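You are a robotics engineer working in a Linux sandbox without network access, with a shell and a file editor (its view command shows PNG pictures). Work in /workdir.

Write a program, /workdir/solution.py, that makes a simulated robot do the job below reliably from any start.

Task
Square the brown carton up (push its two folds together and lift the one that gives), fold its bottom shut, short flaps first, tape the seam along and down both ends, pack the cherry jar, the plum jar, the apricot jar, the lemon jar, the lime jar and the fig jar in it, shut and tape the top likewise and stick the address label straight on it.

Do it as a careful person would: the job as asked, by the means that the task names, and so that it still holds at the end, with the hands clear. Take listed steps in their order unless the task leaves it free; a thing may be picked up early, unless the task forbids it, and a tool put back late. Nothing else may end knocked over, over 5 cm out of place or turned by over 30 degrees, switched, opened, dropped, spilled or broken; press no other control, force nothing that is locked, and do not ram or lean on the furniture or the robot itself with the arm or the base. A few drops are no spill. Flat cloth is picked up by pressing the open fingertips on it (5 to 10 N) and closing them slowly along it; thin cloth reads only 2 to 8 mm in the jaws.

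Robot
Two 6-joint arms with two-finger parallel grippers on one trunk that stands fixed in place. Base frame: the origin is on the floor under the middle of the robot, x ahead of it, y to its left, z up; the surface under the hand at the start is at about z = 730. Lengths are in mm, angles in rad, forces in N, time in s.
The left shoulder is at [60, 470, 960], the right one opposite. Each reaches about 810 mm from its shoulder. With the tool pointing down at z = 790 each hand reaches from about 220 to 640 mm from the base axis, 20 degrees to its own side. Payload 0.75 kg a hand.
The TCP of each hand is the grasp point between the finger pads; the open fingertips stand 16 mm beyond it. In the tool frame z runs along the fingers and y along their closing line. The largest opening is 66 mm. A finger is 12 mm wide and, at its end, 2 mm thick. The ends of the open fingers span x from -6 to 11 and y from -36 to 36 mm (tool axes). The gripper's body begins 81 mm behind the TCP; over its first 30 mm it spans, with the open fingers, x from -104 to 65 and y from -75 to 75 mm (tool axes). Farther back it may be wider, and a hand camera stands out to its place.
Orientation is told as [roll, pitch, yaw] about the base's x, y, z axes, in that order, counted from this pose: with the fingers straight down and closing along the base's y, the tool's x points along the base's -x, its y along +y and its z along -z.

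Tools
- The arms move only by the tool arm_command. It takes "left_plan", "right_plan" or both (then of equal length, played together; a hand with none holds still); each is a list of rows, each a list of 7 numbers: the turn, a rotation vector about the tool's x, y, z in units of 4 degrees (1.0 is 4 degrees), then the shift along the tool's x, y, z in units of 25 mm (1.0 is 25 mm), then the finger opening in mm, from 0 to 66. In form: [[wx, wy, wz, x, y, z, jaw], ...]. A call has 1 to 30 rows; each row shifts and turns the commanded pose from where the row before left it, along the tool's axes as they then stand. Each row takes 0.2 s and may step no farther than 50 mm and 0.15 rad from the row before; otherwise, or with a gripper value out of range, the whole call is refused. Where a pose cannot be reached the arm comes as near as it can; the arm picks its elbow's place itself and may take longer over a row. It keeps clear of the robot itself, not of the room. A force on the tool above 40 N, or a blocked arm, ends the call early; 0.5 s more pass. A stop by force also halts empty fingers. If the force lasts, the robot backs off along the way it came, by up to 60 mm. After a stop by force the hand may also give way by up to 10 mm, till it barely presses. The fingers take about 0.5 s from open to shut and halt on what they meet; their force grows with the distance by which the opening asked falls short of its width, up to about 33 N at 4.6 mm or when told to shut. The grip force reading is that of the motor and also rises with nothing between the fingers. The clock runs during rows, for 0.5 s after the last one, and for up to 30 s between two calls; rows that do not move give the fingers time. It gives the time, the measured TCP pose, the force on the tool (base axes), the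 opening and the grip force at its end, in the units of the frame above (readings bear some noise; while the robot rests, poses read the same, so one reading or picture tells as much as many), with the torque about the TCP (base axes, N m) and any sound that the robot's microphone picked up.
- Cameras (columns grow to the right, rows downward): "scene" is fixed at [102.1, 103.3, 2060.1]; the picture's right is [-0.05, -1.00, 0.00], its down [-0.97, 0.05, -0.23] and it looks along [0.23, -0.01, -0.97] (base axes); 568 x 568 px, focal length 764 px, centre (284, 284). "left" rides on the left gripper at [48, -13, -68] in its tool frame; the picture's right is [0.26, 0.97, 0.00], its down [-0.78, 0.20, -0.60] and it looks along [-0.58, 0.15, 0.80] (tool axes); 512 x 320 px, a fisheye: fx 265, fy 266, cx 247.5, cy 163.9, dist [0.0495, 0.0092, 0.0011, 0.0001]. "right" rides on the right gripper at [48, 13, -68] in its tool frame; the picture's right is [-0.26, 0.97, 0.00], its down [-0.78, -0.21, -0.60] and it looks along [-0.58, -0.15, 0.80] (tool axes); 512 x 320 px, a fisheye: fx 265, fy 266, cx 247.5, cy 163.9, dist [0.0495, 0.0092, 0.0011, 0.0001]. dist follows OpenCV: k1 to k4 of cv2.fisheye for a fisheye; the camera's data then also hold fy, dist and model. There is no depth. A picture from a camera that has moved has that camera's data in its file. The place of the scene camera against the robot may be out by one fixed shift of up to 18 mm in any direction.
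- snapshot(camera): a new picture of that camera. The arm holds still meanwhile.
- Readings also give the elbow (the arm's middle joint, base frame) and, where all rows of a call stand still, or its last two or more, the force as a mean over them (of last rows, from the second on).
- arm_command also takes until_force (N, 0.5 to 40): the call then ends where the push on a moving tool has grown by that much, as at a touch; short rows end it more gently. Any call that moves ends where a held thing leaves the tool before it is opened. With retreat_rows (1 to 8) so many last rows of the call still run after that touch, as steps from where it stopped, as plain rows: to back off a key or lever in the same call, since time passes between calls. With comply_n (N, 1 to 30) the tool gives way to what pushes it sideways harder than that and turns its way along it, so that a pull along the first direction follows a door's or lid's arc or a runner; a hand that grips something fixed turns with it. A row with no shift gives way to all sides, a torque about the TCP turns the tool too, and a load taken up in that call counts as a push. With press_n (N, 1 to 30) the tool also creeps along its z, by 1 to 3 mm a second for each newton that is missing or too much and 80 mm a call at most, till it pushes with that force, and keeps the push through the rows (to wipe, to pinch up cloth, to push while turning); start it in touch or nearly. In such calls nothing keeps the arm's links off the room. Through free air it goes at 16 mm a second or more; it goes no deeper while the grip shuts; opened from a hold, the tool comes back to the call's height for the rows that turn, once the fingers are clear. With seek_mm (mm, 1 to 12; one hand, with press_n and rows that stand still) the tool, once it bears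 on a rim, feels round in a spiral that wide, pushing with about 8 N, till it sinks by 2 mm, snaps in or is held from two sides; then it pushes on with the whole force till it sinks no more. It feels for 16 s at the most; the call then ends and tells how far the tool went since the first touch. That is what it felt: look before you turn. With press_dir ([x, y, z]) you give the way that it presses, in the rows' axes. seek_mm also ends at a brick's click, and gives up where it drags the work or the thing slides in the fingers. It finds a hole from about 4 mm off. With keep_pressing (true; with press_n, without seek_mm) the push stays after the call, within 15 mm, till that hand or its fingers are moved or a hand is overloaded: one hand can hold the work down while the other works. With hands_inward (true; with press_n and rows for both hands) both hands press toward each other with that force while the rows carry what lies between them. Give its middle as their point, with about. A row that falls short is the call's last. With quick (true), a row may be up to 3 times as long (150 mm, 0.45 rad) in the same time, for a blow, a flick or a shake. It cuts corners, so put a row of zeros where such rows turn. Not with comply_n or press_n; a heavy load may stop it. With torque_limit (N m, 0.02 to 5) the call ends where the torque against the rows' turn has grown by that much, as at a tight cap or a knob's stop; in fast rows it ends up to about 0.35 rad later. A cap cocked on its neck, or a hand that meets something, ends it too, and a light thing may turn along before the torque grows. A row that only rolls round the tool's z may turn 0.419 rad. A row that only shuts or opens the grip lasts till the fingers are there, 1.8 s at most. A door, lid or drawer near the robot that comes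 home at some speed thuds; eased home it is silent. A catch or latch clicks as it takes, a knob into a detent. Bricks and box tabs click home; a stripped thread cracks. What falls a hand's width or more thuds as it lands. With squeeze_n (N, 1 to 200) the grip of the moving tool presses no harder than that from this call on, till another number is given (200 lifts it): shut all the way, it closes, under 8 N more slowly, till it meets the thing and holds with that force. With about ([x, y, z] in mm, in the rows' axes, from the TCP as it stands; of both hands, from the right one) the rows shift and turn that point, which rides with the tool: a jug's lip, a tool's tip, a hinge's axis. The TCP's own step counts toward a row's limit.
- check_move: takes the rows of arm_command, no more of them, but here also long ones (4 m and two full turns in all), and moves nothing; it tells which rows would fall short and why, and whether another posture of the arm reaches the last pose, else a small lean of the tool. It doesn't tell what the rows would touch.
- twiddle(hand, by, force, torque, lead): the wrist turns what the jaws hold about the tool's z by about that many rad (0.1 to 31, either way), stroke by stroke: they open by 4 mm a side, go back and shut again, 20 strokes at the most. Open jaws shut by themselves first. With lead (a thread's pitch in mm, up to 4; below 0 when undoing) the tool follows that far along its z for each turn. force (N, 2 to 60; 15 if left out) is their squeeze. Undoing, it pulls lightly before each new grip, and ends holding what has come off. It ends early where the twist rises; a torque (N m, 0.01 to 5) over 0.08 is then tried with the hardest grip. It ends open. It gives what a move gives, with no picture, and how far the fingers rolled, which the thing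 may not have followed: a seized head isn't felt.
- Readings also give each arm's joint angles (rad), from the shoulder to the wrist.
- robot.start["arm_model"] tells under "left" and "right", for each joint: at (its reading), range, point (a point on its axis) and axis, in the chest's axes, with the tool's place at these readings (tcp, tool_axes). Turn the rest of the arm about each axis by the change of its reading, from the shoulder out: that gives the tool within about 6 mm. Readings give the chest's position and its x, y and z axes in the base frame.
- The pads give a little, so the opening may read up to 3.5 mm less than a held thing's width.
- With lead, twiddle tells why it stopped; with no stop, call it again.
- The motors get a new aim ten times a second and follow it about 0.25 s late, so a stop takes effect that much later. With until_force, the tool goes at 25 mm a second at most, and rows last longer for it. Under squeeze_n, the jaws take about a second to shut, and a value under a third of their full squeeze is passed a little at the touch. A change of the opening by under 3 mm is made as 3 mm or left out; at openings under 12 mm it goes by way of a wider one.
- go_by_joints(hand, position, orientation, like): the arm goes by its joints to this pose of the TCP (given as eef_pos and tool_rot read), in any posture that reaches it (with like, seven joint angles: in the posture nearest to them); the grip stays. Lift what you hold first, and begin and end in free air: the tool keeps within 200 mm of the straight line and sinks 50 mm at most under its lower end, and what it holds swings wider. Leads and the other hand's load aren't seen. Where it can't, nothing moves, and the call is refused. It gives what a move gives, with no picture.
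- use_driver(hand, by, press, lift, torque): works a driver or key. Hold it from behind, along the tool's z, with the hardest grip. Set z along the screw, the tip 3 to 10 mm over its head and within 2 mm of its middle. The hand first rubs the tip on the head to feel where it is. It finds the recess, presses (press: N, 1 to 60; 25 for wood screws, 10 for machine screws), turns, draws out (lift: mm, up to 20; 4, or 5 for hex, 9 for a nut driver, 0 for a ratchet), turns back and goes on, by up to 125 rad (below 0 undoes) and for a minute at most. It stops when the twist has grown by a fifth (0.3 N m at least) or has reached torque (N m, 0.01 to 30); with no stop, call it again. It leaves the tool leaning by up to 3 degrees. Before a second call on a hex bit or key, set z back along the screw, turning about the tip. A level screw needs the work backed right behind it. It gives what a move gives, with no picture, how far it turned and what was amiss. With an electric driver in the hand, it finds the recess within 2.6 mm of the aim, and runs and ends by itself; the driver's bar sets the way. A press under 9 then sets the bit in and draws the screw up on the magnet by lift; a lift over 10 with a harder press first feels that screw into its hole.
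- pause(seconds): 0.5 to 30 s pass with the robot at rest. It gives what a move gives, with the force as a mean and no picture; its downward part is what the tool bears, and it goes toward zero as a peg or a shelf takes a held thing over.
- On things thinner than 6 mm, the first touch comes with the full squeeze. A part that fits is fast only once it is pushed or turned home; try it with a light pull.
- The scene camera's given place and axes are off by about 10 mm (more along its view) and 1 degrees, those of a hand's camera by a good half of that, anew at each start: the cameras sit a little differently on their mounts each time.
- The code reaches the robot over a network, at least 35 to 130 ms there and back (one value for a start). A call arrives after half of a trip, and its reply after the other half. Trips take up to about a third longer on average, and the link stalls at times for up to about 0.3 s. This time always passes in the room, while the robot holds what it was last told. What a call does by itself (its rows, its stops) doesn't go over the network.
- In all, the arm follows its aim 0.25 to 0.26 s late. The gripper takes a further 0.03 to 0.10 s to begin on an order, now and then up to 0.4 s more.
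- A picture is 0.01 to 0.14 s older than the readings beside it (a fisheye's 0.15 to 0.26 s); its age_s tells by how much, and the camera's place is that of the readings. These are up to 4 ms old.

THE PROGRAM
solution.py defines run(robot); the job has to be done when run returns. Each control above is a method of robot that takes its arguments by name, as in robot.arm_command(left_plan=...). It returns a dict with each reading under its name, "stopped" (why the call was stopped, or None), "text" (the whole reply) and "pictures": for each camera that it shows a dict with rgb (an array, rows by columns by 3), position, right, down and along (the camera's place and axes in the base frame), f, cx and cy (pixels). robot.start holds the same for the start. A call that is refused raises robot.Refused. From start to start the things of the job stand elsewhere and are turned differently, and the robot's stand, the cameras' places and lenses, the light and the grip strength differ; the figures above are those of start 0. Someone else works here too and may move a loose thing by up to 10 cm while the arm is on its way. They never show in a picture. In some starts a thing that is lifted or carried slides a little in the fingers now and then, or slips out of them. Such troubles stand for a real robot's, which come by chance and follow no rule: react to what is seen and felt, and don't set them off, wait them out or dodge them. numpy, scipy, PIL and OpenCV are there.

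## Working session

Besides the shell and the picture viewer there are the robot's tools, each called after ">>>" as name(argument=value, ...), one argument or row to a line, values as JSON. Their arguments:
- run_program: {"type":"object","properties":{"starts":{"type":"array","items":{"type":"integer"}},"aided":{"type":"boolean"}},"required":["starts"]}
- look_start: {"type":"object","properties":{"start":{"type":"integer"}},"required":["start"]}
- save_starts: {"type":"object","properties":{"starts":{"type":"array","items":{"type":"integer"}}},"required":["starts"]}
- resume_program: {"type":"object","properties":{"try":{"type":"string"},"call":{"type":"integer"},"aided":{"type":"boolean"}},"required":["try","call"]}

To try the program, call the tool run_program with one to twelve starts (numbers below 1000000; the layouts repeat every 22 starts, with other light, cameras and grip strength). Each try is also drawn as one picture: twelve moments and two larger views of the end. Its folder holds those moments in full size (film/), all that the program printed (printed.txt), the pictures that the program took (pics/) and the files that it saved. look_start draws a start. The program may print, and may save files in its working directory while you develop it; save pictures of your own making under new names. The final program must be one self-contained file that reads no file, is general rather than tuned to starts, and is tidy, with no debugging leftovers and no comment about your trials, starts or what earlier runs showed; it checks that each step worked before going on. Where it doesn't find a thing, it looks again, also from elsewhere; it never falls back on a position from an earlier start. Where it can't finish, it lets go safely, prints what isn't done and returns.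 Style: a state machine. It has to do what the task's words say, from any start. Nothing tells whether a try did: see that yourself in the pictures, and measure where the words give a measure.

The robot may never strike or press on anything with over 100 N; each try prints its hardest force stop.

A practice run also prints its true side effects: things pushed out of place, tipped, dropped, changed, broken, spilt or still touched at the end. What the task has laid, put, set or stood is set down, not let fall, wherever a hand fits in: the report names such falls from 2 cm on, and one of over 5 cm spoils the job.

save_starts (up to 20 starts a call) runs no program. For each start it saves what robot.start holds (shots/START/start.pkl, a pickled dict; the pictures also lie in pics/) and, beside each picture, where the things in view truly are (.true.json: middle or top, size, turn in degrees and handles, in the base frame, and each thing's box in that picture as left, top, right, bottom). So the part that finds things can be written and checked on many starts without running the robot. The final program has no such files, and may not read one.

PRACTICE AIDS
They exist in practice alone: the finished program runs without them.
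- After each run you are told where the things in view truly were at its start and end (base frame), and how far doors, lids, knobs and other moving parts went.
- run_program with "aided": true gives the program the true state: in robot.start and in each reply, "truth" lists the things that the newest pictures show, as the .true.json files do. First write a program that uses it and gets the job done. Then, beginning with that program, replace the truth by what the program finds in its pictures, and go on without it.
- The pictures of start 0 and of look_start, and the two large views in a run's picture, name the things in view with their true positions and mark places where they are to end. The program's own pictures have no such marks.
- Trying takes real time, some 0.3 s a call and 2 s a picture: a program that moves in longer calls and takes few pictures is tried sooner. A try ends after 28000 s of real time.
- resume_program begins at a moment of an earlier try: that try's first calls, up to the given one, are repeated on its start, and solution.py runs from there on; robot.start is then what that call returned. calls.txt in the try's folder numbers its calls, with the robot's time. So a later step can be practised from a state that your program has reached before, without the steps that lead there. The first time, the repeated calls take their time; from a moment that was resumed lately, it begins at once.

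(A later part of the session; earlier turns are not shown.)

```bash
cd /workdir; cat src/c_travel.py src/d_carton.py
```

```text
# ---------------------------------------------------------------- travel through free air

PARK = vec(0.55, -0.35, 1.93, 0, 1.56, 0)
# Balls that cover a hand: x, y, z in tool axes, and the radius.
HAND_BALLS = np.array([[2, -34, 8, 9], [2, 34, 8, 9], [-6, -42, -35, 20], [-6, 42, -35, 20], [-8, -58, -92, 22], [-8, 58, -92, 22],
                       [-8, 0, -105, 36], [47, 0, -84, 22], [-80, 0, -100, 30], [0, 0, -155, 45], [0, 0, -205, 45]], float)


class Block:
    """A box-shaped obstacle: its pose and its half sizes, and a radius by which it is larger all round."""

    def __init__(self, T, half, radius=0.0):
        self.into, self.half, self.radius = inv(T), np.asarray(half, float), radius

    def distance(self, points):
        out = np.abs(apply(self.into, points)) - self.half
        return np.linalg.norm(np.maximum(out, 0), axis=-1) + np.minimum(out.max(-1), 0) - self.radius


def is_clear(path, blocks, balls=HAND_BALLS):
    """Whether the hand keeps off the blocks in all of these poses."""
    points = np.array([apply(T, balls[:, :3]) for T in path])
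    return all(np.min(block.distance(points) - balls[:, 3]) > 4 for block in blocks)


ROOM = [Block(pose([500, 0, 640]), [900, 900, 140]),  # the table and the low things on it
        Block(pose([0, 0, 740]), [172, 900, 98]),  # the robot's stand
        Block(pose([790, 350, 800], turn(Y, 35)), [70, 330, 250])]  # the leaflet


def arm_balls(side, q, load=()):
    T, joints, _ = chain(side, q)
    balls = np.vstack([HAND_BALLS, *load])
    forearm = np.linspace(joints[2], joints[3], 4, endpoint=False)
    return np.vstack([apply(T, balls[:, :3]), forearm]), np.append(balls[:, 3], [42] * 4)


def other(side):
    return 'right' if side == 'left' else 'left'


class Traveller(Rig):
    """A rig that finds its own way between the places where it works."""

    def __init__(self, robot):
        super().__init__(robot)
        self.blocks, self.loads = {}, {side: () for side in SIDE}

    def clearance(self, side, q, beside=None):
        points, radii = arm_balls(side, q, self.loads[side])
        room = min(np.min(block.distance(points) - radii) for block in [*ROOM, *self.blocks.values()])
        theirs, sizes = arm_balls(other(side), self[other(side)].goal if beside is None else beside, self.loads[other(side)])
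        return min(room, np.min(np.linalg.norm(points[:, None] - theirs, axis=-1) - radii[:, None] - sizes))

    def ease(self, side, q, path):
        """The least margin from the joints' ends, a straight wrist and the furniture on the way from posture q through the poses."""
        worst = 0.35
        for A, B in zip(path[:1] + path, path):
            for T in between(A, B, steps(A, B, 40, 8)):
                last, q = q, nearest_posture(side, T, q)
                if q is None:
                    return -1.0
                points, radii = arm_balls(side, q - self[side].offset, self.loads[side])
                room = min(np.min(block.distance(points) - radii) for block in ROOM[1:])
                worst = min(worst, margin(side, q - self[side].offset), 2 * wrist_bend(last, q)[0] - 0.1, 0.1 + room / 100)
        return worst

    def best(self, side, path):
        return max((self.ease(side, q, path) for q in postures(side, path[0])), default=-1)

    def can(self, side, paths, least=0.25):
        return any(self.ease(side, q, path) > least for path in paths for q in postures(side, path[0])[:1])

    def prefer(self, side, paths):
        """The first of the paths that the arm follows with ease; all of them if there is no such one."""
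        return next(([path] for path in paths if self.can(side, [path], 0.2)), paths)

    def entry(self, side, paths):
        """Of equally good paths, the one that the arm follows best, and the posture in which to begin it."""
        options = []
        for path in paths:
            for q in postures(side, path[0]):
                room = self.ease(side, q, path)
                if room > 0.04:
                    flipped = q[4] < 0.15
                    options.append((room * 8 - np.abs(q - PARK)[3:].sum() / 3 - 2 * flipped, q, path))
        if not options:
            raise Trouble(f'the {side} hand has no way to work at {np.round(paths[0][0][:3, 3])}')
        return max(options, key=lambda option: option[0])[1:]

    def raised(self, side, q, height):
        """Postures that have the tool of posture q higher up."""
        T = forward(side, q)
        options = [nearest_posture(side, shifted(T, (max(height - T[2, 3], 0)) * Z + toward), q)
                   for toward in (0 * Z, 70 * unit((shoulder(side) - T[:3, 3]) * (1, 1, 0)))]
        return [option for option in options if margin(side, option) > 0.08 and option[4] * q[4] > 0][:1]

    def route(self, side, q):
        start = self[side].goal
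        routes = [[q]]
        for height in (940, 1040, 1120):
            up, down = self.raised(side, start, height), self.raised(side, q, height)
            routes += [down + [q], up + [q], up + down + [q], up + [PARK] + down + [q]]
        floor = min(20, self.clearance(side, start) - 2, self.clearance(side, q) - 2)

        def cost(stops):
            legs = list(zip([start] + stops, stops))
            room = min(self.clearance(side, p) for a, b in legs for p in np.linspace(a, b, 11))
            return max(floor - room, 0) + sum(np.max(np.abs(b - a) * (2, 2, 2, 1, 1, 1)) + 0.1 for a, b in legs)

        return min(routes, key=cost)

    def track(self, side, stops):
        """The postures, row by row, on the way through the stops."""
        track, pace = [self[side].goal], 0.65 if len(self.loads[side]) else 1.0
        for q in stops:
            n = max(steps(forward(side, track[-1]), forward(side, q), 42 * pace, 7.5 * pace), math.ceil(np.abs(q - track[-1]).max() / 0.2))
            track += list(np.linspace(track[-1], q, n + 1)[1:])
        return track[1:]

    def follow(self, side, stops, jaw):
        """Go through the stops. Rows cannot take the wrist through straight, so there it goes by its joints."""
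        start, ahead = self[side].goal, []
        for stop in stops:
            if start[4] * stop[4] < 0:
                straight, bend = start + (stop - start) * start[4] / (start[4] - stop[4]), np.eye(6)[4] * np.sign(stop[4])
                self.play({side: self.track(side, ahead + [straight - 0.3 * bend])}, jaw, NO_PUSH)
                self.go_by_joints(side, straight + 0.3 * bend)
                ahead = []
            start, ahead = stop, ahead + [stop]
        self.play({side: self.track(side, ahead)}, jaw, NO_PUSH)

    def travel(self, jaw=None, **goals):
        """Bring one hand or both to postures, keeping clear of the room and of each other."""
        if len(goals) == 2 and all(q[4] * self[side].goal[4] > 0 for side, q in goals.items()):
            tracks = {side: self.track(side, self.route(side, q)) for side, q in goals.items()}
            n = max(map(len, tracks.values()))
            tracks = {side: track + track[-1:] * (n - len(track)) for side, track in tracks.items()}
            apiece = min(self.clearance(side, q, PARK) for side in tracks for q in tracks[side])
            if min(self.clearance('left', a, b) for a, b in zip(tracks['left'], tracks['right'])) > min(15, apiece - 1):
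                return self.play(tracks, jaw, NO_PUSH)
        for side in sorted(goals, key=lambda side: -self.clearance(side, goals[side])):
            self.follow(side, self.route(side, goals[side]), jaw)

    def begin(self, jaw=None, **choices):
        """Travel to the first pose of the best of each hand's paths. Gives the paths that were chosen."""
        chosen = {side: self.entry(side, paths) for side, paths in choices.items()}
        self.travel(jaw, **{side: q for side, (q, _) in chosen.items()})
        self.settle(*chosen)
        return [path for _, path in chosen.values()]

    def park(self, *sides):
        sides = [side for side in sides or SIDE if np.abs(self[side].goal - PARK).max() > 0.05]
        if sides:
            self.travel(**{side: PARK for side in sides})

    def peek(self, target, distance=360):
        """Pictures of a place from those of the empty hands that can have it in view above their open fingers."""
        goals = dict.fromkeys(SIDE, PARK)
        for side in SIDE:
            toward = unit((target - shoulder(side)) * (1, 1, 0))
            views = [pose(target - far * leaning(toward, tilt), aim(leaning(toward, tilt - 21), cross(Z, toward)))
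                     for far in (distance, 0.8 * distance) for tilt in (32, 44, 20, 56, 8, 68, -5)]
            goals[side] = next((q for T in views for q in postures(side, T)[:1]
                                if self.ease(side, q, [T]) > 0.15 and self.clearance(side, q, goals[other(side)]) > 25), PARK)
        self.travel(66, **goals)
        return [self.picture(side) for side in SIDE if goals[side] is not PARK]

    def back_off(self, side, away):
        """Draw a hand away from whatever it touches, and then up as far as it goes with ease."""
        arm = self[side]
        first, home = shifted(arm.aimed, away), unit((shoulder(side) - arm.aimed[:3, 3]) * (1, 1, 0))
        paths = [[first, shifted(first, rise * Z + inward * home)] for rise in (100, 50, 10) for inward in (0, 35)]
        self.move(**{side: max(paths, key=lambda path: min(self.ease(side, arm.goal, path), 0.06))}, mm=15)


def either_roll(path):
    """A path, and the same with the fingers changing places."""
    return [list(path), [T @ pose(0 * Z, turn(Z, 180)) for T in path]]


# ---------------------------------------------------------------- the carton

LONG, SHORT, DEEP, FLAP, CARD = 210.0, 150.0, 112.0, 75.0, 3.0
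SHORT_FLAPS, LONG_FLAPS = (0, 2), (1, 3)
BOTTOM_UP, UPRIGHT = TABLE + FLAP + DEEP, TABLE + CARD + DEEP  # the height of the upper rim


class Lying:
    """The carton flat or on its side. Its frame is on the table under the lower long wall, x toward its top end."""

    parts, strides, hinges = (), np.diag([4.0, 4, 1.5, 3]), [3]

    def __init__(self, x, y, yaw, opening):
        self.values, self.opening = vec(x, y, yaw, opening), opening
        self.T = pose([x, y, TABLE], turn(Z, yaw))
        self.slope = vec(0, -cos(opening), sin(opening)) * SHORT
        self.middle = self.T @ pose(self.slope / 2)

    def changed(self, values):
        return Lying(*values)

    def bent(self, hinge):
        """The values with other openings and the same middle."""
        return [vec(*apply(self.middle, cos(a) * SHORT / 2 * Y)[:2], self.values[2], a) for a in (2, *range(10, 111, 8))]

    def plates(self, eye):
        """The corners of each wall with its two flaps, in the order in which they cover each other."""
        along, slant = vec(DEEP / 2 + FLAP, 0, 0), turn(X, -self.opening)
        lower, upper = (CORNERS * (along + (0, 105, 1.6)) + lift for lift in (1.6 * Z, self.slope + 3.6 * Z + 1.6 * unit(self.slope)))
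        ends = [(CORNERS * (along + (-4, 75, 1.6))) @ slant.T + self.slope / 2 + 3 * Z + side * (105 + 1.6 * sin(self.opening)) * Y
                for side in (-1, 1)]
        ends = ends if apply(inv(self.middle), eye) @ slant[:, 2] > 0 else ends[::-1]
        return [apply(self.T, plate) for plate in (lower, *ends, upper)]

    def block(self):
        return Block(self.middle, [DEEP / 2 + FLAP, (LONG + abs(self.slope[1])) / 2, self.slope[2] / 2 + 8])


class Standing:
    """The carton on one end. Its frame is in the middle of the upper rim, x along the long walls.

    The upper flaps are numbered from +x round to the left; their angles count inward from upright.
    """

    strides, hinges = np.vstack([np.diag([4.0, 4, 2, 2, 5, 5, 5, 5]), [0, 0, 2, -2, 0, 0, 0, 0]]), [5, 7, 4, 6]

    def __init__(self, x, y, yaw, skew, *flaps, rim):
        self.values, self.yaw, self.skew, self.flaps, self.rim = vec(x, y, yaw, skew, *flaps), yaw, skew, vec(*flaps), rim
        self.T = pose([x, y, rim], turn(Z, yaw))
        self.u, self.v, self.upright = self.T[:3, 0], self.T[:3, 1], rim == UPRIGHT

    def flap(self, i, angle=None):
        """A flap's frame: in the middle of its hinge, y out of its outer face and z toward its edge."""
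        sign = 1 if i < 2 else -1
        if i in SHORT_FLAPS:
            place, outward = vec(sign * 106, 0, -4), sign * level(self.skew)
        else:
            place, outward = sign * 76 * level(90 + self.skew), sign * Y
        return self.T @ pose(place, aim(Z, outward) @ turn(X, self.flaps[i] if angle is None else angle))

    def changed(self, values):
        return Standing(*values, rim=self.rim)

    def bent(self, hinge):
        """The values with one flap at other angles."""
        return [np.where(np.arange(8) == hinge, a, self.values) for a in range(-66, 91, 6)]

    def plates(self, eye):
        """The corners of the floor, if there is one yet, of each wall and of each upper flap, in the order in which they cover each other."""
        height, shear = (self.rim - TABLE) / 2, np.array([X, level(90 + self.skew), Z])
        floor = [CORNERS * (105, 75, 1) - (2 * height - 5) * Z] * self.upright
        walls = [CORNERS * half + middle for sign in (1, -1) for half, middle in
                 (((1.6, 76, height - 2), (106.5 * sign, 0, -height - 2)), ((106, 1.6, height), (0, 76.5 * sign, -height)))]
        walls.sort(key=lambda wall: (apply(inv(self.T), eye) - wall.mean(0))[:2] @ unit(wall.mean(0)[:2]))
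        frames = [self.flap(i) for i in range(4)]
        order = sorted(range(4), key=lambda i: (apply(inv(frames[i]), eye)[1] > 0, i % 2, -np.linalg.norm(frames[i][:3, 3] - eye)))
        flaps = [apply(frames[i], CORNERS * ((71, 102)[i % 2], 1.6, FLAP / 2) + FLAP / 2 * Z) for i in order]
        return [apply(self.T, plate @ shear) for plate in floor + walls] + flaps

    def folded(self, angles):
        return Standing(*self.values[:4], *[angles.get(i, a) for i, a in enumerate(self.flaps)], rim=self.rim)

    def stands_at(self, place, mm, deg):
        return np.linalg.norm(self.values[:2] - place[:2]) < mm and abs(self.yaw - place[2]) < deg

    def block(self):
        out = FLAP * np.sin(np.radians(np.clip(-self.flaps, 0, 90)))
        top = self.rim + FLAP * max(map(cos, self.flaps))
        return Block(shifted(self.T, ((top + TABLE) / 2 - self.rim) * Z),
                     [108 + out[::2].max(), 78 + out[1::2].max(), (top - TABLE) / 2])

    @cached_property
    def parts(self):
        """Blocks that cover the walls and the upper flaps closely."""
        body = Block(shifted(self.T, (TABLE - self.rim) / 2 * Z), [108, 78, (self.rim - TABLE) / 2])
        return [body] + [Block(self.flap(i) @ pose(FLAP / 2 * Z), [(SHORT, LONG)[i % 2] / 2, 2, FLAP / 2]) for i in range(4)]


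def middle_of(carton):
    return np.vstack(carton.plates(Z)).mean(0)


class CartonFit:
    """How well cartons near a guess fit the brown shape and its edges in some pictures, at so many mm to a pixel.

    What the clutter covers, a list of convex solids, tells nothing.
    """

    def __init__(self, pictures, guess, scale, clutter):
        reach = np.linalg.norm(np.vstack(guess.plates(Z)) - middle_of(guess), axis=1).max() + 20 * scale - 10
        self.guess, self.views = guess, [View(picture, middle_of(guess), reach, scale) for picture in pictures]
        self.browns = [is_brown(view.colours) * (view.shown & (view.draw(clutter) == 0)) for view in self.views]

    def drawings(self, values):
        carton = self.guess.changed(values)
        return [view.draw(carton.plates(view.origin)) for view in self.views]

    def score(self, values):
        doubt = np.abs(values - self.guess.values) / np.abs(self.guess.strides).max(0)
        return sum(view.area_support(image > 0, brown) + 4 * view.edge_support(image)
                   for view, brown, image in zip(self.views, self.browns, self.drawings(values))) - 60 * np.sqrt(doubt).sum() * len(self.views)

    def agreement(self, values):
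        """The share of the brown shape that agrees with the carton's outline."""
        wrong = right = 0
        for brown, image in zip(self.browns, self.drawings(values)):
            rim = (cv2.dilate(image, np.ones((21, 21))) > 0) & (image == 0)
            wrong += np.sum((image > 0) & (brown < -0.5)) + np.sum(rim & (brown > 0.5))
            right += np.sum((image > 0) & (brown > 0))
        return (right - wrong) / max(right, 1)

    def climb(self, values, hinges, sizes):
        """Better values near these; of the hinges only those listed may bend."""
        fixed = [hinge for hinge in self.guess.hinges if hinge not in hinges]
        return climb(self.score, values, [stride for stride in self.guess.strides if not stride[fixed].any()], sizes)


def fit_carton(pictures, guess, hinges, clutter=()):
    """The carton near a guess that best fits the pictures, with some hinges free to be at any angle; and how well it agrees."""
    values = CartonFit(pictures, guess, 4.0, clutter).climb(guess.values, (), (4, 2, 1, 0.5))
    fit = CartonFit(pictures, guess.changed(values), 1.6, clutter)
    values = fit.climb(values, (), (0.5, 0.25))
    for hinge in hinges:
        values = max([values, *guess.changed(values).bent(hinge)], key=fit.score)
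    values = fit.climb(values, guess.hinges if hinges else (), (0.5, 0.25, 0.25, 0.12))
    return guess.changed(values), fit.agreement(values)


def spot_carton(picture, guess):
    """The guess, moved to the largest brown patch in the picture and turned to fit it."""
    colours, shown, points = plan_view(picture, (100, -400), (800, 700), middle_of(guess)[2], 8.0)
    brown = cv2.GaussianBlur(np.float32(shown & (is_brown(colours) > 0)), (0, 0), 10, borderType=cv2.BORDER_CONSTANT)
    values = guess.values.copy()
    values[:2] += (points[np.unravel_index(brown.argmax(), brown.shape)] - middle_of(guess))[:2]
    fit = CartonFit([picture], guess.changed(values), 6.0, ())
    turned = [fit.climb(values + a * np.eye(len(values))[2], (), (4, 2, 1)) for a in range(-45, 46, 15)]
    return guess.changed(max(turned, key=fit.score))
```

```bash
cd /workdir; cat src/b_jars.py src/c_fit.py src/e_gun.py src/e_label.py
```

```text
# ---------------------------------------------------------------- finding the jars

JARS = ('cherry', 'plum', 'apricot', 'lemon', 'lime', 'fig')
LID_COLOURS = {'cherry': (0.72, 0.13, 0.16), 'plum': (0.40, 0.20, 0.55), 'apricot': (0.95, 0.48, 0.14),
               'lemon': (0.92, 0.78, 0.16), 'lime': (0.30, 0.58, 0.20), 'fig': (0.40, 0.25, 0.19)}
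JAR_RADIUS, LID_RADIUS, JAR_HEIGHT = 24.0, 23.0, 46.0
LID_LEVEL = TABLE + JAR_HEIGHT


def balanced(picture):
    """The picture with the table's colour made 1, 1, 1."""
    if not hasattr(picture, 'white'):
        rgb = picture.rgb[::4, ::4].reshape(-1, 3).astype(float) + 1
        pale = rgb[rgb.min(1) > 0.72 * rgb.max(1)]
        pale = pale if len(pale) > 100 else rgb
        picture.white = np.median(pale[pale.sum(1) >= np.percentile(pale.sum(1), 70)], axis=0)
    return (picture.rgb / picture.white).astype(np.float32)


def plan_view(picture, low, high, z, step):
    """The picture as it lies on a level: its colours, where it shows anything, and the points."""
    xs, ys = np.meshgrid(np.arange(low[0], high[0], step), np.arange(low[1], high[1], step), indexing='ij')
    points = np.stack([xs, ys, np.full(xs.shape, z)], -1)
    pixels = picture.project(points)
    sight = points - picture.T[:3, 3]
    steep = -sight[..., 2] > 0.42 * np.linalg.norm(sight, axis=-1)
    return sample(balanced(picture), pixels), picture.shows(pixels) & steep, points


def lid_candidates(picture, low, high, z):
    """Places where an even, coloured disc of a lid's size stands out from all that is round it."""
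    step = 2.0
    colours, shown, points = plan_view(picture, low, high, z, step)
    image = np.log(cv2.GaussianBlur(colours, (0, 0), 0.8) + 0.08)
    disc = cv2.circle(np.zeros((19, 19), np.float32), (9, 9), 9, 1.0, -1)
    disc /= disc.sum()
    mean = cv2.filter2D(image, -1, disc)
    spread = np.sqrt(np.maximum(cv2.filter2D(image * image, -1, disc) - mean * mean, 0).sum(-1))
    contrast = [np.linalg.norm(np.roll(image, np.round(14 * level(a)[:2]).astype(int), (0, 1)) - mean, axis=-1)
                for a in range(0, 360, 20)]
    score = np.percentile(contrast, 15, axis=0) / (spread + 0.04) * shown * (np.ptp(mean, axis=-1) > 0.06)
    peaks = (score == cv2.dilate(score, np.ones((15, 15), np.uint8))) & (score > 1.0)
    return points[peaks][np.argsort(-score[peaks])[:14]]


def trace_lid(picture, centre):
    """Fit the lid's rim near a guess; its near half may not show against the jar. Gives its middle and its colour, or None."""
    image = balanced(picture)
    angles = np.radians(np.arange(0, 360, 9))
    ways = np.stack([np.cos(angles), np.sin(angles), 0 * angles], -1)
    terms = np.stack([np.cos(angles), np.sin(angles), 1 + 0 * angles, np.cos(2 * angles), np.sin(2 * angles)], -1)
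    radii, far = np.arange(12, 34, 0.5), ways @ unit(centre - picture.T[:3, 3]) > -0.1
    for _ in range(3):
        pixels = picture.project(centre + ways[:, None] * radii[:, None])
        profile = sample(image, pixels)
        inner = sum(np.roll(profile[:, :8].mean(1, keepdims=True), k, 0) for k in (-1, 0, 1)) / 3
        change = np.linalg.norm(profile - inner, axis=-1) / (np.linalg.norm(inner, axis=-1) + 1e-3)
        slope = cv2.GaussianBlur(np.gradient(change, axis=1), (7, 1), 1.0)
        onset = radii[np.argmax(slope / (0.12 + change) * np.exp(-0.5 * ((radii - LID_RADIUS) / 7) ** 2), axis=1), None]
        slope = np.where(np.abs(radii - onset - 1) <= 3, slope, 0)
        peak = np.maximum(slope - 0.6 * slope.max(1, keepdims=True), 1e-9)
        rim = peak @ radii / peak.sum(1) - LID_RADIUS
        seen = picture.shows(pixels[:, 24]) & (slope.max(1) > 0.006)
        weight = trust = seen * np.minimum(slope.max(1) / 0.03, 1)
        for _ in range(6):
            normal = terms.T * weight @ terms + np.diag([0.01, 0.01, 0.5, 3, 3])
            fit = np.linalg.solve(normal, terms.T * weight @ rim)
            miss = rim - terms @ fit
            weight = trust / (1 + (miss / 0.8) ** 2)
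        centre = centre + vec(fit[0], fit[1], 0)
    good = seen & (np.abs(miss) < 1.3)
    if max(good.mean(), good[far].mean() - 0.1) > 0.72 and abs(fit[2]) < 3.5 and np.hypot(*fit[:2]) < 2:
        return centre, np.median(profile[:, :6].reshape(-1, 3), axis=0)
    return None


def lid_misfit(colour, name):
    """How badly a colour fits that of a jar's lid, in any light and under any glare; under 1 it fits."""
    parts = np.column_stack([LID_COLOURS[name], np.ones(3)])
    light, glare = np.clip(np.linalg.lstsq(parts, colour, rcond=None)[0], (0.15, -0.05), (1.5, 0.75))
    miss = np.linalg.norm(parts @ (light, glare) - colour) / (np.ptp(colour) + 0.1) + 0.06 * abs(math.log(light))
    return miss / 0.27 if np.ptp(colour) > 0.04 else 9.0


def lid_name(colour):
    return min(JARS, key=lambda name: lid_misfit(colour, name))


def find_lids(picture, low=(170, -380), high=(760, 480), z=LID_LEVEL):
    """The lids that a picture shows, as (middle, colour)."""
    found = []
    for guess in lid_candidates(picture, low, high, z):
        lid = trace_lid(picture, guess)
        if lid and lid_misfit(lid[1], lid_name(lid[1])) < 1 and all(np.linalg.norm(lid[0] - other) > 20 for other, _ in found):
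            found.append(lid)
    return found


def bare_spots(picture):
    """Places on the table, at the level of a lid, where the picture shows room for a jar."""
    colours, shown, points = plan_view(picture, (190, -350), (700, 430), TABLE, 5.0)
    bare = shown & (colours.min(2) > 0.5) & (np.ptp(colours, axis=2) < 0.14)
    room = cv2.distanceTransform(np.pad(bare, 1).astype(np.uint8), cv2.DIST_L2, 5)[1:-1, 1:-1] * 5
    return points[::3, ::3][room[::3, ::3] > 44] + JAR_HEIGHT * Z


# ---------------------------------------------------------------- calibration

JOINT_DOUBT = np.radians([1.5, 0.5, 0.7, 4.0, 0.7, 5.0])
MOUNT_DOUBT = vec(5, 5, 12, 0.008, 0.008, 0.008)
SCENE_DOUBT = vec(14, 14, 24, 0.016, 0.016, 0.016)
FINGER_CORNERS = {'left': np.array([[8, -35, 16], [8, 32.5, 16]]), 'right': np.array([[8, -32.5, 16], [8, 35, 16]])}


def finger_corners(pictures):
    """The pixels of the open fingers' far corners. The fingers are what stays dark in all of a hand's pictures."""
    light = np.max([balanced(picture).max(2) for picture in pictures], axis=0)
    light = cv2.resize(cv2.GaussianBlur(light, (0, 0), 0.7), None, fx=4, fy=4, interpolation=cv2.INTER_LINEAR)
    dark = cv2.morphologyEx((light < 0.6 * np.median(light[:600, 700:1300])).astype(np.uint8), cv2.MORPH_OPEN, np.ones((3, 3)))
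    _, parts = cv2.connectedComponents(dark)
    corners = []
    for root, outward in ((parts[720:, 40:360], vec(0.6, -0.8)), (parts[720:, 1680:2000], vec(-0.6, -0.8))):
        if not root.any():
            raise Trouble('the fingers do not show in the hand camera')
        pixels = (np.argwhere(parts == np.bincount(root[root > 0]).argmax())[:, ::-1] + 0.5) / 4 - 0.5
        reach = pixels @ outward
        corners.append(pixels[reach > reach.max() - 1.5].mean(0))
    return np.array(corners)


def adjust(rig, sightings, corners, jars, noise):
    """Fit the joints' offsets, the cameras' mounts and the jars' places to (picture, jar, pixel) sightings."""
    names = list(jars)
    pictures = list(dict.fromkeys(picture for picture, _, _ in sightings))
    doubt = np.concatenate([JOINT_DOUBT, MOUNT_DOUBT] * 2 + [SCENE_DOUBT, np.full(2 * len(names), 60.0)])

    def misses(x):
        v = x * doubt
        for arm, part in zip(rig.arms.values(), v[:24].reshape(2, 12)):
            arm.offset, arm.mount = part[:6], pose(part[6:9], spin(part[9:]))
        rig.scene_shift = pose(v[24:27], spin(v[27:30]))
        for picture in pictures:
            rig.place(picture)
        places = {name: jars[name] + (*shift, 0) for name, shift in zip(names, v[30:].reshape(-1, 2))}
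        miss = [picture.project(places[name]) - pixel for picture, name, pixel in sightings]
        for picture, pixels in corners:
            side = picture.camera
            miss += list((picture.project(FINGER_CORNERS[side], MOUNT[side] @ rig[side].mount) - pixels) / 5)
        return np.array(miss), places

    def residuals(x, scale):
        miss = misses(x)[0] / scale
        size = np.linalg.norm(miss, axis=1, keepdims=True) + 1e-9
        return np.concatenate([(miss * np.sqrt(4 * np.log1p(size ** 2 / 4)) / size).ravel(), x])

    x = np.zeros(len(doubt))
    for scale in (8 * noise, 3 * noise, noise):
        x = least_squares(residuals, x, args=(scale,), max_nfev=15, ftol=1e-4).x
    miss, places = misses(x)
    return places, np.linalg.norm(miss, axis=1)


def calibrate(rig, pictures):
    """Learn the errors of both arms and of all cameras from the lids in many pictures. Gives the jars' places."""
    seen = [(picture, lid_name(colour), middle) for picture in pictures for middle, colour in find_lids(picture)]
    jars = {name: np.median([middle for _, other, middle in seen if other == name], axis=0)
            for name in JARS if sum(other == name for _, other, _ in seen) >= 2}
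    if len(jars) < 4:
        raise Trouble('too few jars in view to calibrate the arms')
    by_hand = [[picture for picture in pictures if picture.camera == side] for side in SIDE]
    corners = [(views[0], finger_corners(views)) for views in by_hand]
    jars, _ = adjust(rig, [(p, name, p.project(middle)) for p, name, middle in seen if name in jars], corners, jars, 1.0)
    for picture in pictures:
        rig.place(picture)
    lids = [(picture, name, trace_lid(picture, jars[name])) for picture in pictures for name in jars]
    sightings = [(picture, name, picture.project(lid[0])) for picture, name, lid in lids if lid]
    jars, miss = adjust(rig, sightings, corners, jars, 0.6)
    for side in SIDE:
        if sum(m < 1.5 and picture.camera == side for m, (picture, _, _) in zip(miss, sightings)) < 10:
            raise Trouble(f'too few sightings to calibrate the {side} arm')
    return jars


# ---------------------------------------------------------------- fitting shapes to pictures

CORNERS = np.array([(a, b, c) for a in (-1, 1) for b in (-1, 1) for c in (-1, 1)], float)
CIRCLE = np.array([level(a) for a in range(0, 360, 10)])
BALL = np.array([level(a) * cos(b) + Z * sin(b) for a in range(0, 360, 45) for b in (-90, -45, 0, 45, 90)])
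JAR_SHAPE = np.vstack([(JAR_RADIUS + 3) * CIRCLE + z * Z for z in (2, -JAR_HEIGHT)])


def warmth(colours):
    red, _, blue = np.moveaxis(colours, -1, 0)
    return (red - blue) / (red + blue + 0.03)


def is_brown(colours):
    """From -1 to 1, how surely each pixel shows card. A dark one may show something in front of it."""
    sure = np.clip(np.minimum(warmth(colours) - 0.15, 0.62 - warmth(colours)) / 0.06, -1, 1)
    return np.maximum(sure, -np.clip(colours.mean(2) * 2.5 - 0.4, 0.15, 1)).astype(np.float32)


class View:
    """The part of a picture round a point, as a pinhole camera with so many mm to a pixel there would see it."""

    def __init__(self, picture, centre, reach, scale):
        self.origin, self.half = picture.T[:3, 3], round(reach / scale)
        self.R, self.focal = aim(centre - self.origin, picture.T[:3, 1]), np.linalg.norm(centre - self.origin) / scale
        rays = np.stack(np.meshgrid(*[np.arange(-self.half, self.half + 1.0)] * 2, [self.focal]), -1)[:, :, 0]
        pixels = picture.project(self.origin + rays @ self.R.T)
        self.shown = picture.shows(pixels)
        self.colours = cv2.GaussianBlur(sample(balanced(picture), pixels), (0, 0), 0.8)
        light = np.sqrt(self.colours.mean(2)) * self.shown
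        self.slopes = [np.minimum(np.abs(np.diff(light, axis=axis)) / scale, 0.04) / 0.04 - 0.15 for axis in (0, 1)]
        self.scale = scale

    def project(self, points):
        p = (points - self.origin) @ self.R
        return self.half + self.focal * p[:, :2] / np.maximum(p[:, 2:], 5)

    def draw(self, solids):
        """An image that holds the number, from 1 on, of the last of the convex solids that covers each pixel."""
        image = np.zeros(self.shown.shape, np.uint8)
        for number, points in enumerate(solids, 1):
            cv2.fillConvexPoly(image, cv2.convexHull(np.round(16 * self.project(points)).astype(np.int32)), number, shift=4)
        return image

    def outline(self, points):
        """Points along the outline of a convex solid, and the outward direction at each of them in the view."""
        pixels = self.project(points)
        hull = cv2.convexHull(pixels.astype(np.float32), returnPoints=False).ravel()
        along, outward = [], []
        for a, b in zip(hull, np.roll(hull, -1)):
            length = np.linalg.norm(pixels[b] - pixels[a])
            n = min(int(length / 5 + 0.7), 80)
            along += [points[a] + (points[b] - points[a]) * (k + 0.5) / n for k in range(n)]
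            outward += [(pixels[b] - pixels[a])[::-1] * (1, -1) / length] * n
        return np.reshape(along, (-1, 3)), np.reshape(outward, (-1, 2))

    def edge_support(self, image):
        """How much of the drawing's outlines, in mm, lies on edges in the picture."""
        return (self.slopes[0][image[1:] != image[:-1]].sum() + self.slopes[1][image[:, 1:] != image[:, :-1]].sum()) * self.scale

    def area_support(self, region, likeness):
        """The sum of the likeness over a region, in square mm."""
        return cv2.mean(likeness, region.view(np.uint8))[0] * np.count_nonzero(region) * self.scale ** 2


def climb(score, values, strides, sizes):
    """Search for the values with the best score, along each of the strides in turn and in ever shorter steps."""
    best = score(values)
    for size in sizes:
        for stride in strides:
            for step in (size * stride, -size * stride):
                start = best
                while (trial := max((score(values + k * step), k) for k in (1, 2)))[0] > best:
                    best, values = trial[0], values + trial[1] * step
                if best > start:
                    break
    return values


# ---------------------------------------------------------------- the tape gun
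# Its frame is in the roller's middle: x away from the handle, y to the side of the roll, z along the roller.


def gun_grip(droop):
    """The gun's pose in the tool's axes when it hangs so far from square to the fingers."""
    return pose(-4 * Z, turn(Y, -droop) @ turn(X, 180)) @ pose([182, -32, 0])


GUN_GRASP = inv(gun_grip(35))  # slanted, so that the gun's weight can turn it but little before its handle meets the hand
GUN_BALLS = np.array([[0, 0, 0, 28], [-20, 25, 0, 28], [-106, 58, 0, 58], [-200, 32, 0, 20], [-280, 32, 0, 20]], float)


def gun_load(grip):
    return np.column_stack([apply(grip, GUN_BALLS[:, :3]), GUN_BALLS[:, 3]])


GRIP_YIELD = 2.5  # degrees for each N m
BY_WALL, ON_TOP = 120.5, 14.5  # the roller's middle when it touches an end wall or the top
# The stages of taping: the roller's place along the seam and its height, the gun's slant, and the force on the roller.
# The roller would stick at the carton's edges, so at each of them it leaves the carton and lands anew.
ROLLER_WAY = {'to near end': [(-160, 40, 95, 0, 0), (-129, -55, 95, 0, 0)],
              'near end': [(-BY_WALL, -55, 95, -6, 0), (-BY_WALL, -30, 95, -6, 0), (-BY_WALL, 0, 95, -6, 0)],
              'to top': [(-126, 14, 95, 0, 0), (-116, 30, 92, 0, 0), (-95, 24, 92, 0, 0)],
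              'first half': [(-95, ON_TOP, 92, 0, 1), (-93, ON_TOP, 92, 0, 6), (-70, ON_TOP, 92, 0, 8), (-10, ON_TOP, 86, 0, 8)],
              'second half': [(50, ON_TOP, 83, 0, 8), (102, ON_TOP, 80, 0, 8)],
              'to far end': [(112, 24, 76, 0, 0), (128, 20, 62, 0, 0), (132, 4, 46, 0, 0), (128, -10, 36, 0, 0)],
              'far end': [(BY_WALL, -12, 36, 7, 0), (BY_WALL, -35, 36, 7, 0), (BY_WALL, -60, 36, 7, 0)],
              'cut': [(BY_WALL, -58, 56, 7, 0)],
              'away': [(145, -45, 54, 0, 0), (145, 70, 54, 0, 0)]}

HANDLE = ((CORNERS * (58, 4, 9))[:, None] + 7 * BALL).reshape(-1, 3) + (-228, 32, 0)
ROLL_MIDDLE = vec(-104.5, 60.5, 0)
ROLL_FACE = ROLL_MIDDLE + 55 * CIRCLE + 23.7 * Z
ROLL = np.vstack([ROLL_FACE, ROLL_FACE * (1, 1, -1)])
GUN_LEVEL = TABLE + 29


def gun_edges(view, gun, reach):
    """Points on the gun's outlines, their outward directions, how many pixels farther out an edge lies, and how clear it is."""
    red, green, _ = np.moveaxis(view.colours, -1, 0)
    tints, redness = np.dstack([np.sqrt(view.colours), warmth(view.colours)]), np.minimum((red - green) / (red + green + 0.03), 0.3)
    offsets, beside_handle, found = np.linspace(-reach, reach, 4 * reach + 1), view.draw([apply(gun, HANDLE)]) == 0, []
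    for solid, image, free in ((ROLL, tints, beside_handle), (ROLL_FACE, tints, beside_handle), (HANDLE, redness, True)):
        points, outward = view.outline(apply(gun, solid))
        pixels = view.project(points)[:, None] + outward[:, None] * offsets[:, None]
        seen = sample(np.uint8(view.shown & free), pixels, cv2.BORDER_CONSTANT).all(1)
        slope = np.linalg.norm(np.gradient(np.atleast_3d(sample(image, pixels)), axis=1), axis=-1)
        slope = cv2.GaussianBlur(slope, (5, 3), 1.0) * np.exp(-0.5 * (offsets / reach) ** 2)
        found.append([part[seen] for part in (points, outward, offsets[slope.argmax(1)], np.minimum(slope.max(1) / 0.01, 1))])
    return map(np.concatenate, zip(*found))


def trace_gun(view, guess, doubt):
    """Fit the gun's outlines near a guess that may be off by so many mm and degrees about its grip.

    Gives its pose and the share of the outlines that lies on edges.
    """
    grip, x = pose(GUN_GRASP[:3, 3]), np.zeros(6)

    def placed(values):
        return guess @ grip @ pose(values[:3] * doubt[:3], spin(np.radians(values[3:] * doubt[3:]))) @ inv(grip)

    for reach in (20, 12, 8, 5, 4, 3):
        points, outward, miss, clear = gun_edges(view, placed(x), reach)
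        moved = [view.project(apply(placed(x + way / 100) @ inv(placed(x)), points)) for way in np.eye(6)]
        slopes, step = np.column_stack([100 * ((pixels - view.project(points)) * outward).sum(1) for pixels in moved]), np.zeros(6)
        for width in np.maximum(reach / 4 * 0.8 ** np.arange(12), 1):
            weight = clear / (1 + ((miss - slopes @ step) / width) ** 2) ** 2 / width ** 2 / 10
            step = np.linalg.solve(slopes.T * weight @ slopes + np.eye(6), slopes.T * weight @ miss - x)
        x = x + step
    return placed(x), np.sum(clear * (np.abs(miss - slopes @ step) < 1.5)) / max(len(miss), 40)


def held_gun(picture, hand, grips):
    """The gun's pose in the axes of the hand, whose own picture shows it near one of these; or None."""
    view = View(picture, apply(hand @ grips[0], [-175, 32, 16]), 75, 0.4)
    gun, share = max((trace_gun(view, hand @ grip, vec(6, 2, 5, 1, 8, 3)) for grip in grips), key=lambda fit: fit[1])
    return inv(hand) @ gun if share > 0.68 else None


def spot_gun(picture):
    """The pose of the gun where it lies on the table, or None: an orange ring with a red middle, and a red handle."""
    step = 4.0
    colours, shown, points = plan_view(picture, (150, -300), (800, 900), GUN_LEVEL + 20, step)
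    red, green, blue = np.moveaxis(colours, -1, 0)
    hue, warm = (green - blue) / (np.abs(red - blue) + 0.01), shown & (warmth(colours) > 0.2)
    is_red, is_orange = (np.float32(warm & mask) for mask in (hue < 0.22, (hue > 0.26) & (hue < 0.8)))
    radius = step * np.hypot(*np.mgrid[-14:15, -14:15])
    hub, ring = (mask / np.float32(mask.sum()) for mask in (radius < 35, (radius > 41) & (radius < 54)))
    score = np.minimum(cv2.filter2D(is_red, -1, hub), cv2.filter2D(is_orange, -1, ring))
    middle, line = points[np.unravel_index(score.argmax(), score.shape)], np.linspace((-290, 32, 0), (-170, 32, 0), 20)
    poses = [pose(middle - 20 * Z, turn(Z, yaw)) @ pose(-ROLL_MIDDLE) for yaw in range(0, 360, 3)]
    reds = sample(cv2.blur(is_red, (5, 5)), np.array([(apply(T, line) - points[0, 0])[:, 1::-1] / step for T in poses])).mean(1)
    if score.max() < 0.45 or reds.max() < 0.4:
        return None
    guess = poses[reds.argmax()]
    gun, share = trace_gun(View(picture, apply(guess, [-170, 45, 0]), 170, 0.9), guess, vec(10, 10, 2, 0.3, 0.3, 4))
    return gun if share > 0.5 else None


# ---------------------------------------------------------------- the label
# Its frame is in its middle, x from the end that overhangs the feeder to the other one.

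LABEL_HALF, LABEL_LEVEL = vec(57, 38), TABLE + 75


def feeder_blocks(label):
    """The feeder, and the end of the label that stands out from it."""
    return [Block(label @ pose([24, 0, -38]), [60, 61, 38]), Block(label, [*LABEL_HALF, 1])]


LABEL_TILT, LABEL_PINCH = 22, vec(-40, 0, 0)


def label_holds(side):
    """Poses, in the label's frame, in which a hand pinches the free end from its own side."""
    return [tip(LABEL_PINCH, turn(Y, LABEL_TILT) @ turn(Z, -SIDE[side] * swing) @ aim(X, up * Z)) for swing in (30, 15, 45, 60, 75, 0) for up in (1, -1)]


def peel_path(label, hold):
    before = backed(hold, 35)
    return [label @ T for T in (shifted(before, 70 * Z), before, hold, shifted(hold, vec(-8, 0, 25)), shifted(hold, vec(0, 0, 110)))]


def lay_path(place, hold):
    """The far end of the label meets the carton first; the hand comes down about that end, and draws out."""
    arc = [about(LABEL_HALF[0] * X, Y, a) @ about(LABEL_PINCH, Y, -a) @ hold for a in (40, 22, 12, 4)]
    return [place @ T for T in (*arc, shifted(arc[-1], vec(-45, 0, 10)))]


def spot_label(picture):
    """The label's pose on its feeder, or None: a pale oblong with a dark frame round three of its sides."""
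    step, reach = 3.0, 29
    colours, shown, points = plan_view(picture, (360, -400), (840, 320), LABEL_LEVEL, step)
    light = np.where(shown, np.clip(colours.min(2), 0.4, 1.3), 0.8).astype(np.float32)
    grid = np.stack(np.meshgrid(*[np.arange(-reach, reach + 1) * step] * 2, [0], indexing='ij'), -1)[:, :, 0]
    best = 0.5, None
    for yaw in range(-48, 49, 4):
        a, b, _ = np.moveaxis(grid @ turn(Z, yaw), -1, 0)
        inside = (np.abs(a) < LABEL_HALF[0] - 1) & (np.abs(b) < LABEL_HALF[1] - 1) & (a > -20)
        frame = (-20 < a) & (a < 78) & (np.abs(b) < 56) & ((a > LABEL_HALF[0] + 1) | (np.abs(b) > LABEL_HALF[1] + 1))
        score = cv2.filter2D(light, -1, (inside / inside.sum() - frame / frame.sum()).astype(np.float32))
        if score.max() > best[0]:
            best = score.max(), pose(points[np.unravel_index(score.argmax(), score.shape)], turn(Z, yaw))
    traced = None if best[1] is None else trace_label(picture, best[1])
    return best[1] if traced is None else traced


def trace_label(picture, label):
    """Fit the label's edges near a guess of its pose. Gives its pose, or None if too little of them shows."""
    light = balanced(picture).min(2)
    spots = [(a, b) for a in np.linspace(-50, 50, 15) for b in (-38, 38)] + [(a, b) for a in (-57, 57) for b in np.linspace(-32, 32, 11)]
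    spots = np.array([(a, b, 0) for a, b in spots])
    outward = np.sign(spots) * (np.abs(spots) == (*LABEL_HALF, 1))
    terms = np.column_stack([outward[:, :2], np.cross(spots, outward)[:, 2]])
    for reach in (12, 6, 4):
        offsets = np.linspace(-reach, reach, 41)
        pixels = picture.project(apply(label, spots[:, None] + outward[:, None] * offsets[:, None]))
        profile = cv2.GaussianBlur(sample(light, pixels), (5, 1), 1.2)
        fall = np.gradient(np.maximum.accumulate(profile[:, ::-1], axis=1), axis=1)[:, ::-1]
        peak = np.maximum(fall - 0.6 * fall.max(1, keepdims=True), 1e-9)
        edge, seen = peak @ offsets / peak.sum(1), picture.shows(pixels[:, 20]) & (np.ptp(profile, axis=1) > 0.12)
        weight = seen.astype(float)
        for _ in range(8):
            fit = np.linalg.solve(terms.T * weight @ terms + np.diag([0.01, 0.01, 10]), terms.T * weight @ edge)
            miss = edge - terms @ fit
            weight = seen / (1 + (miss / 1.0) ** 2)
        label = label @ pose([*fit[:2], 0], roll_z(fit[2]))
    good = seen & (np.abs(miss) < 2)
    return label if good[:30].sum() > 14 and good[30:].sum() > 6 else None
```

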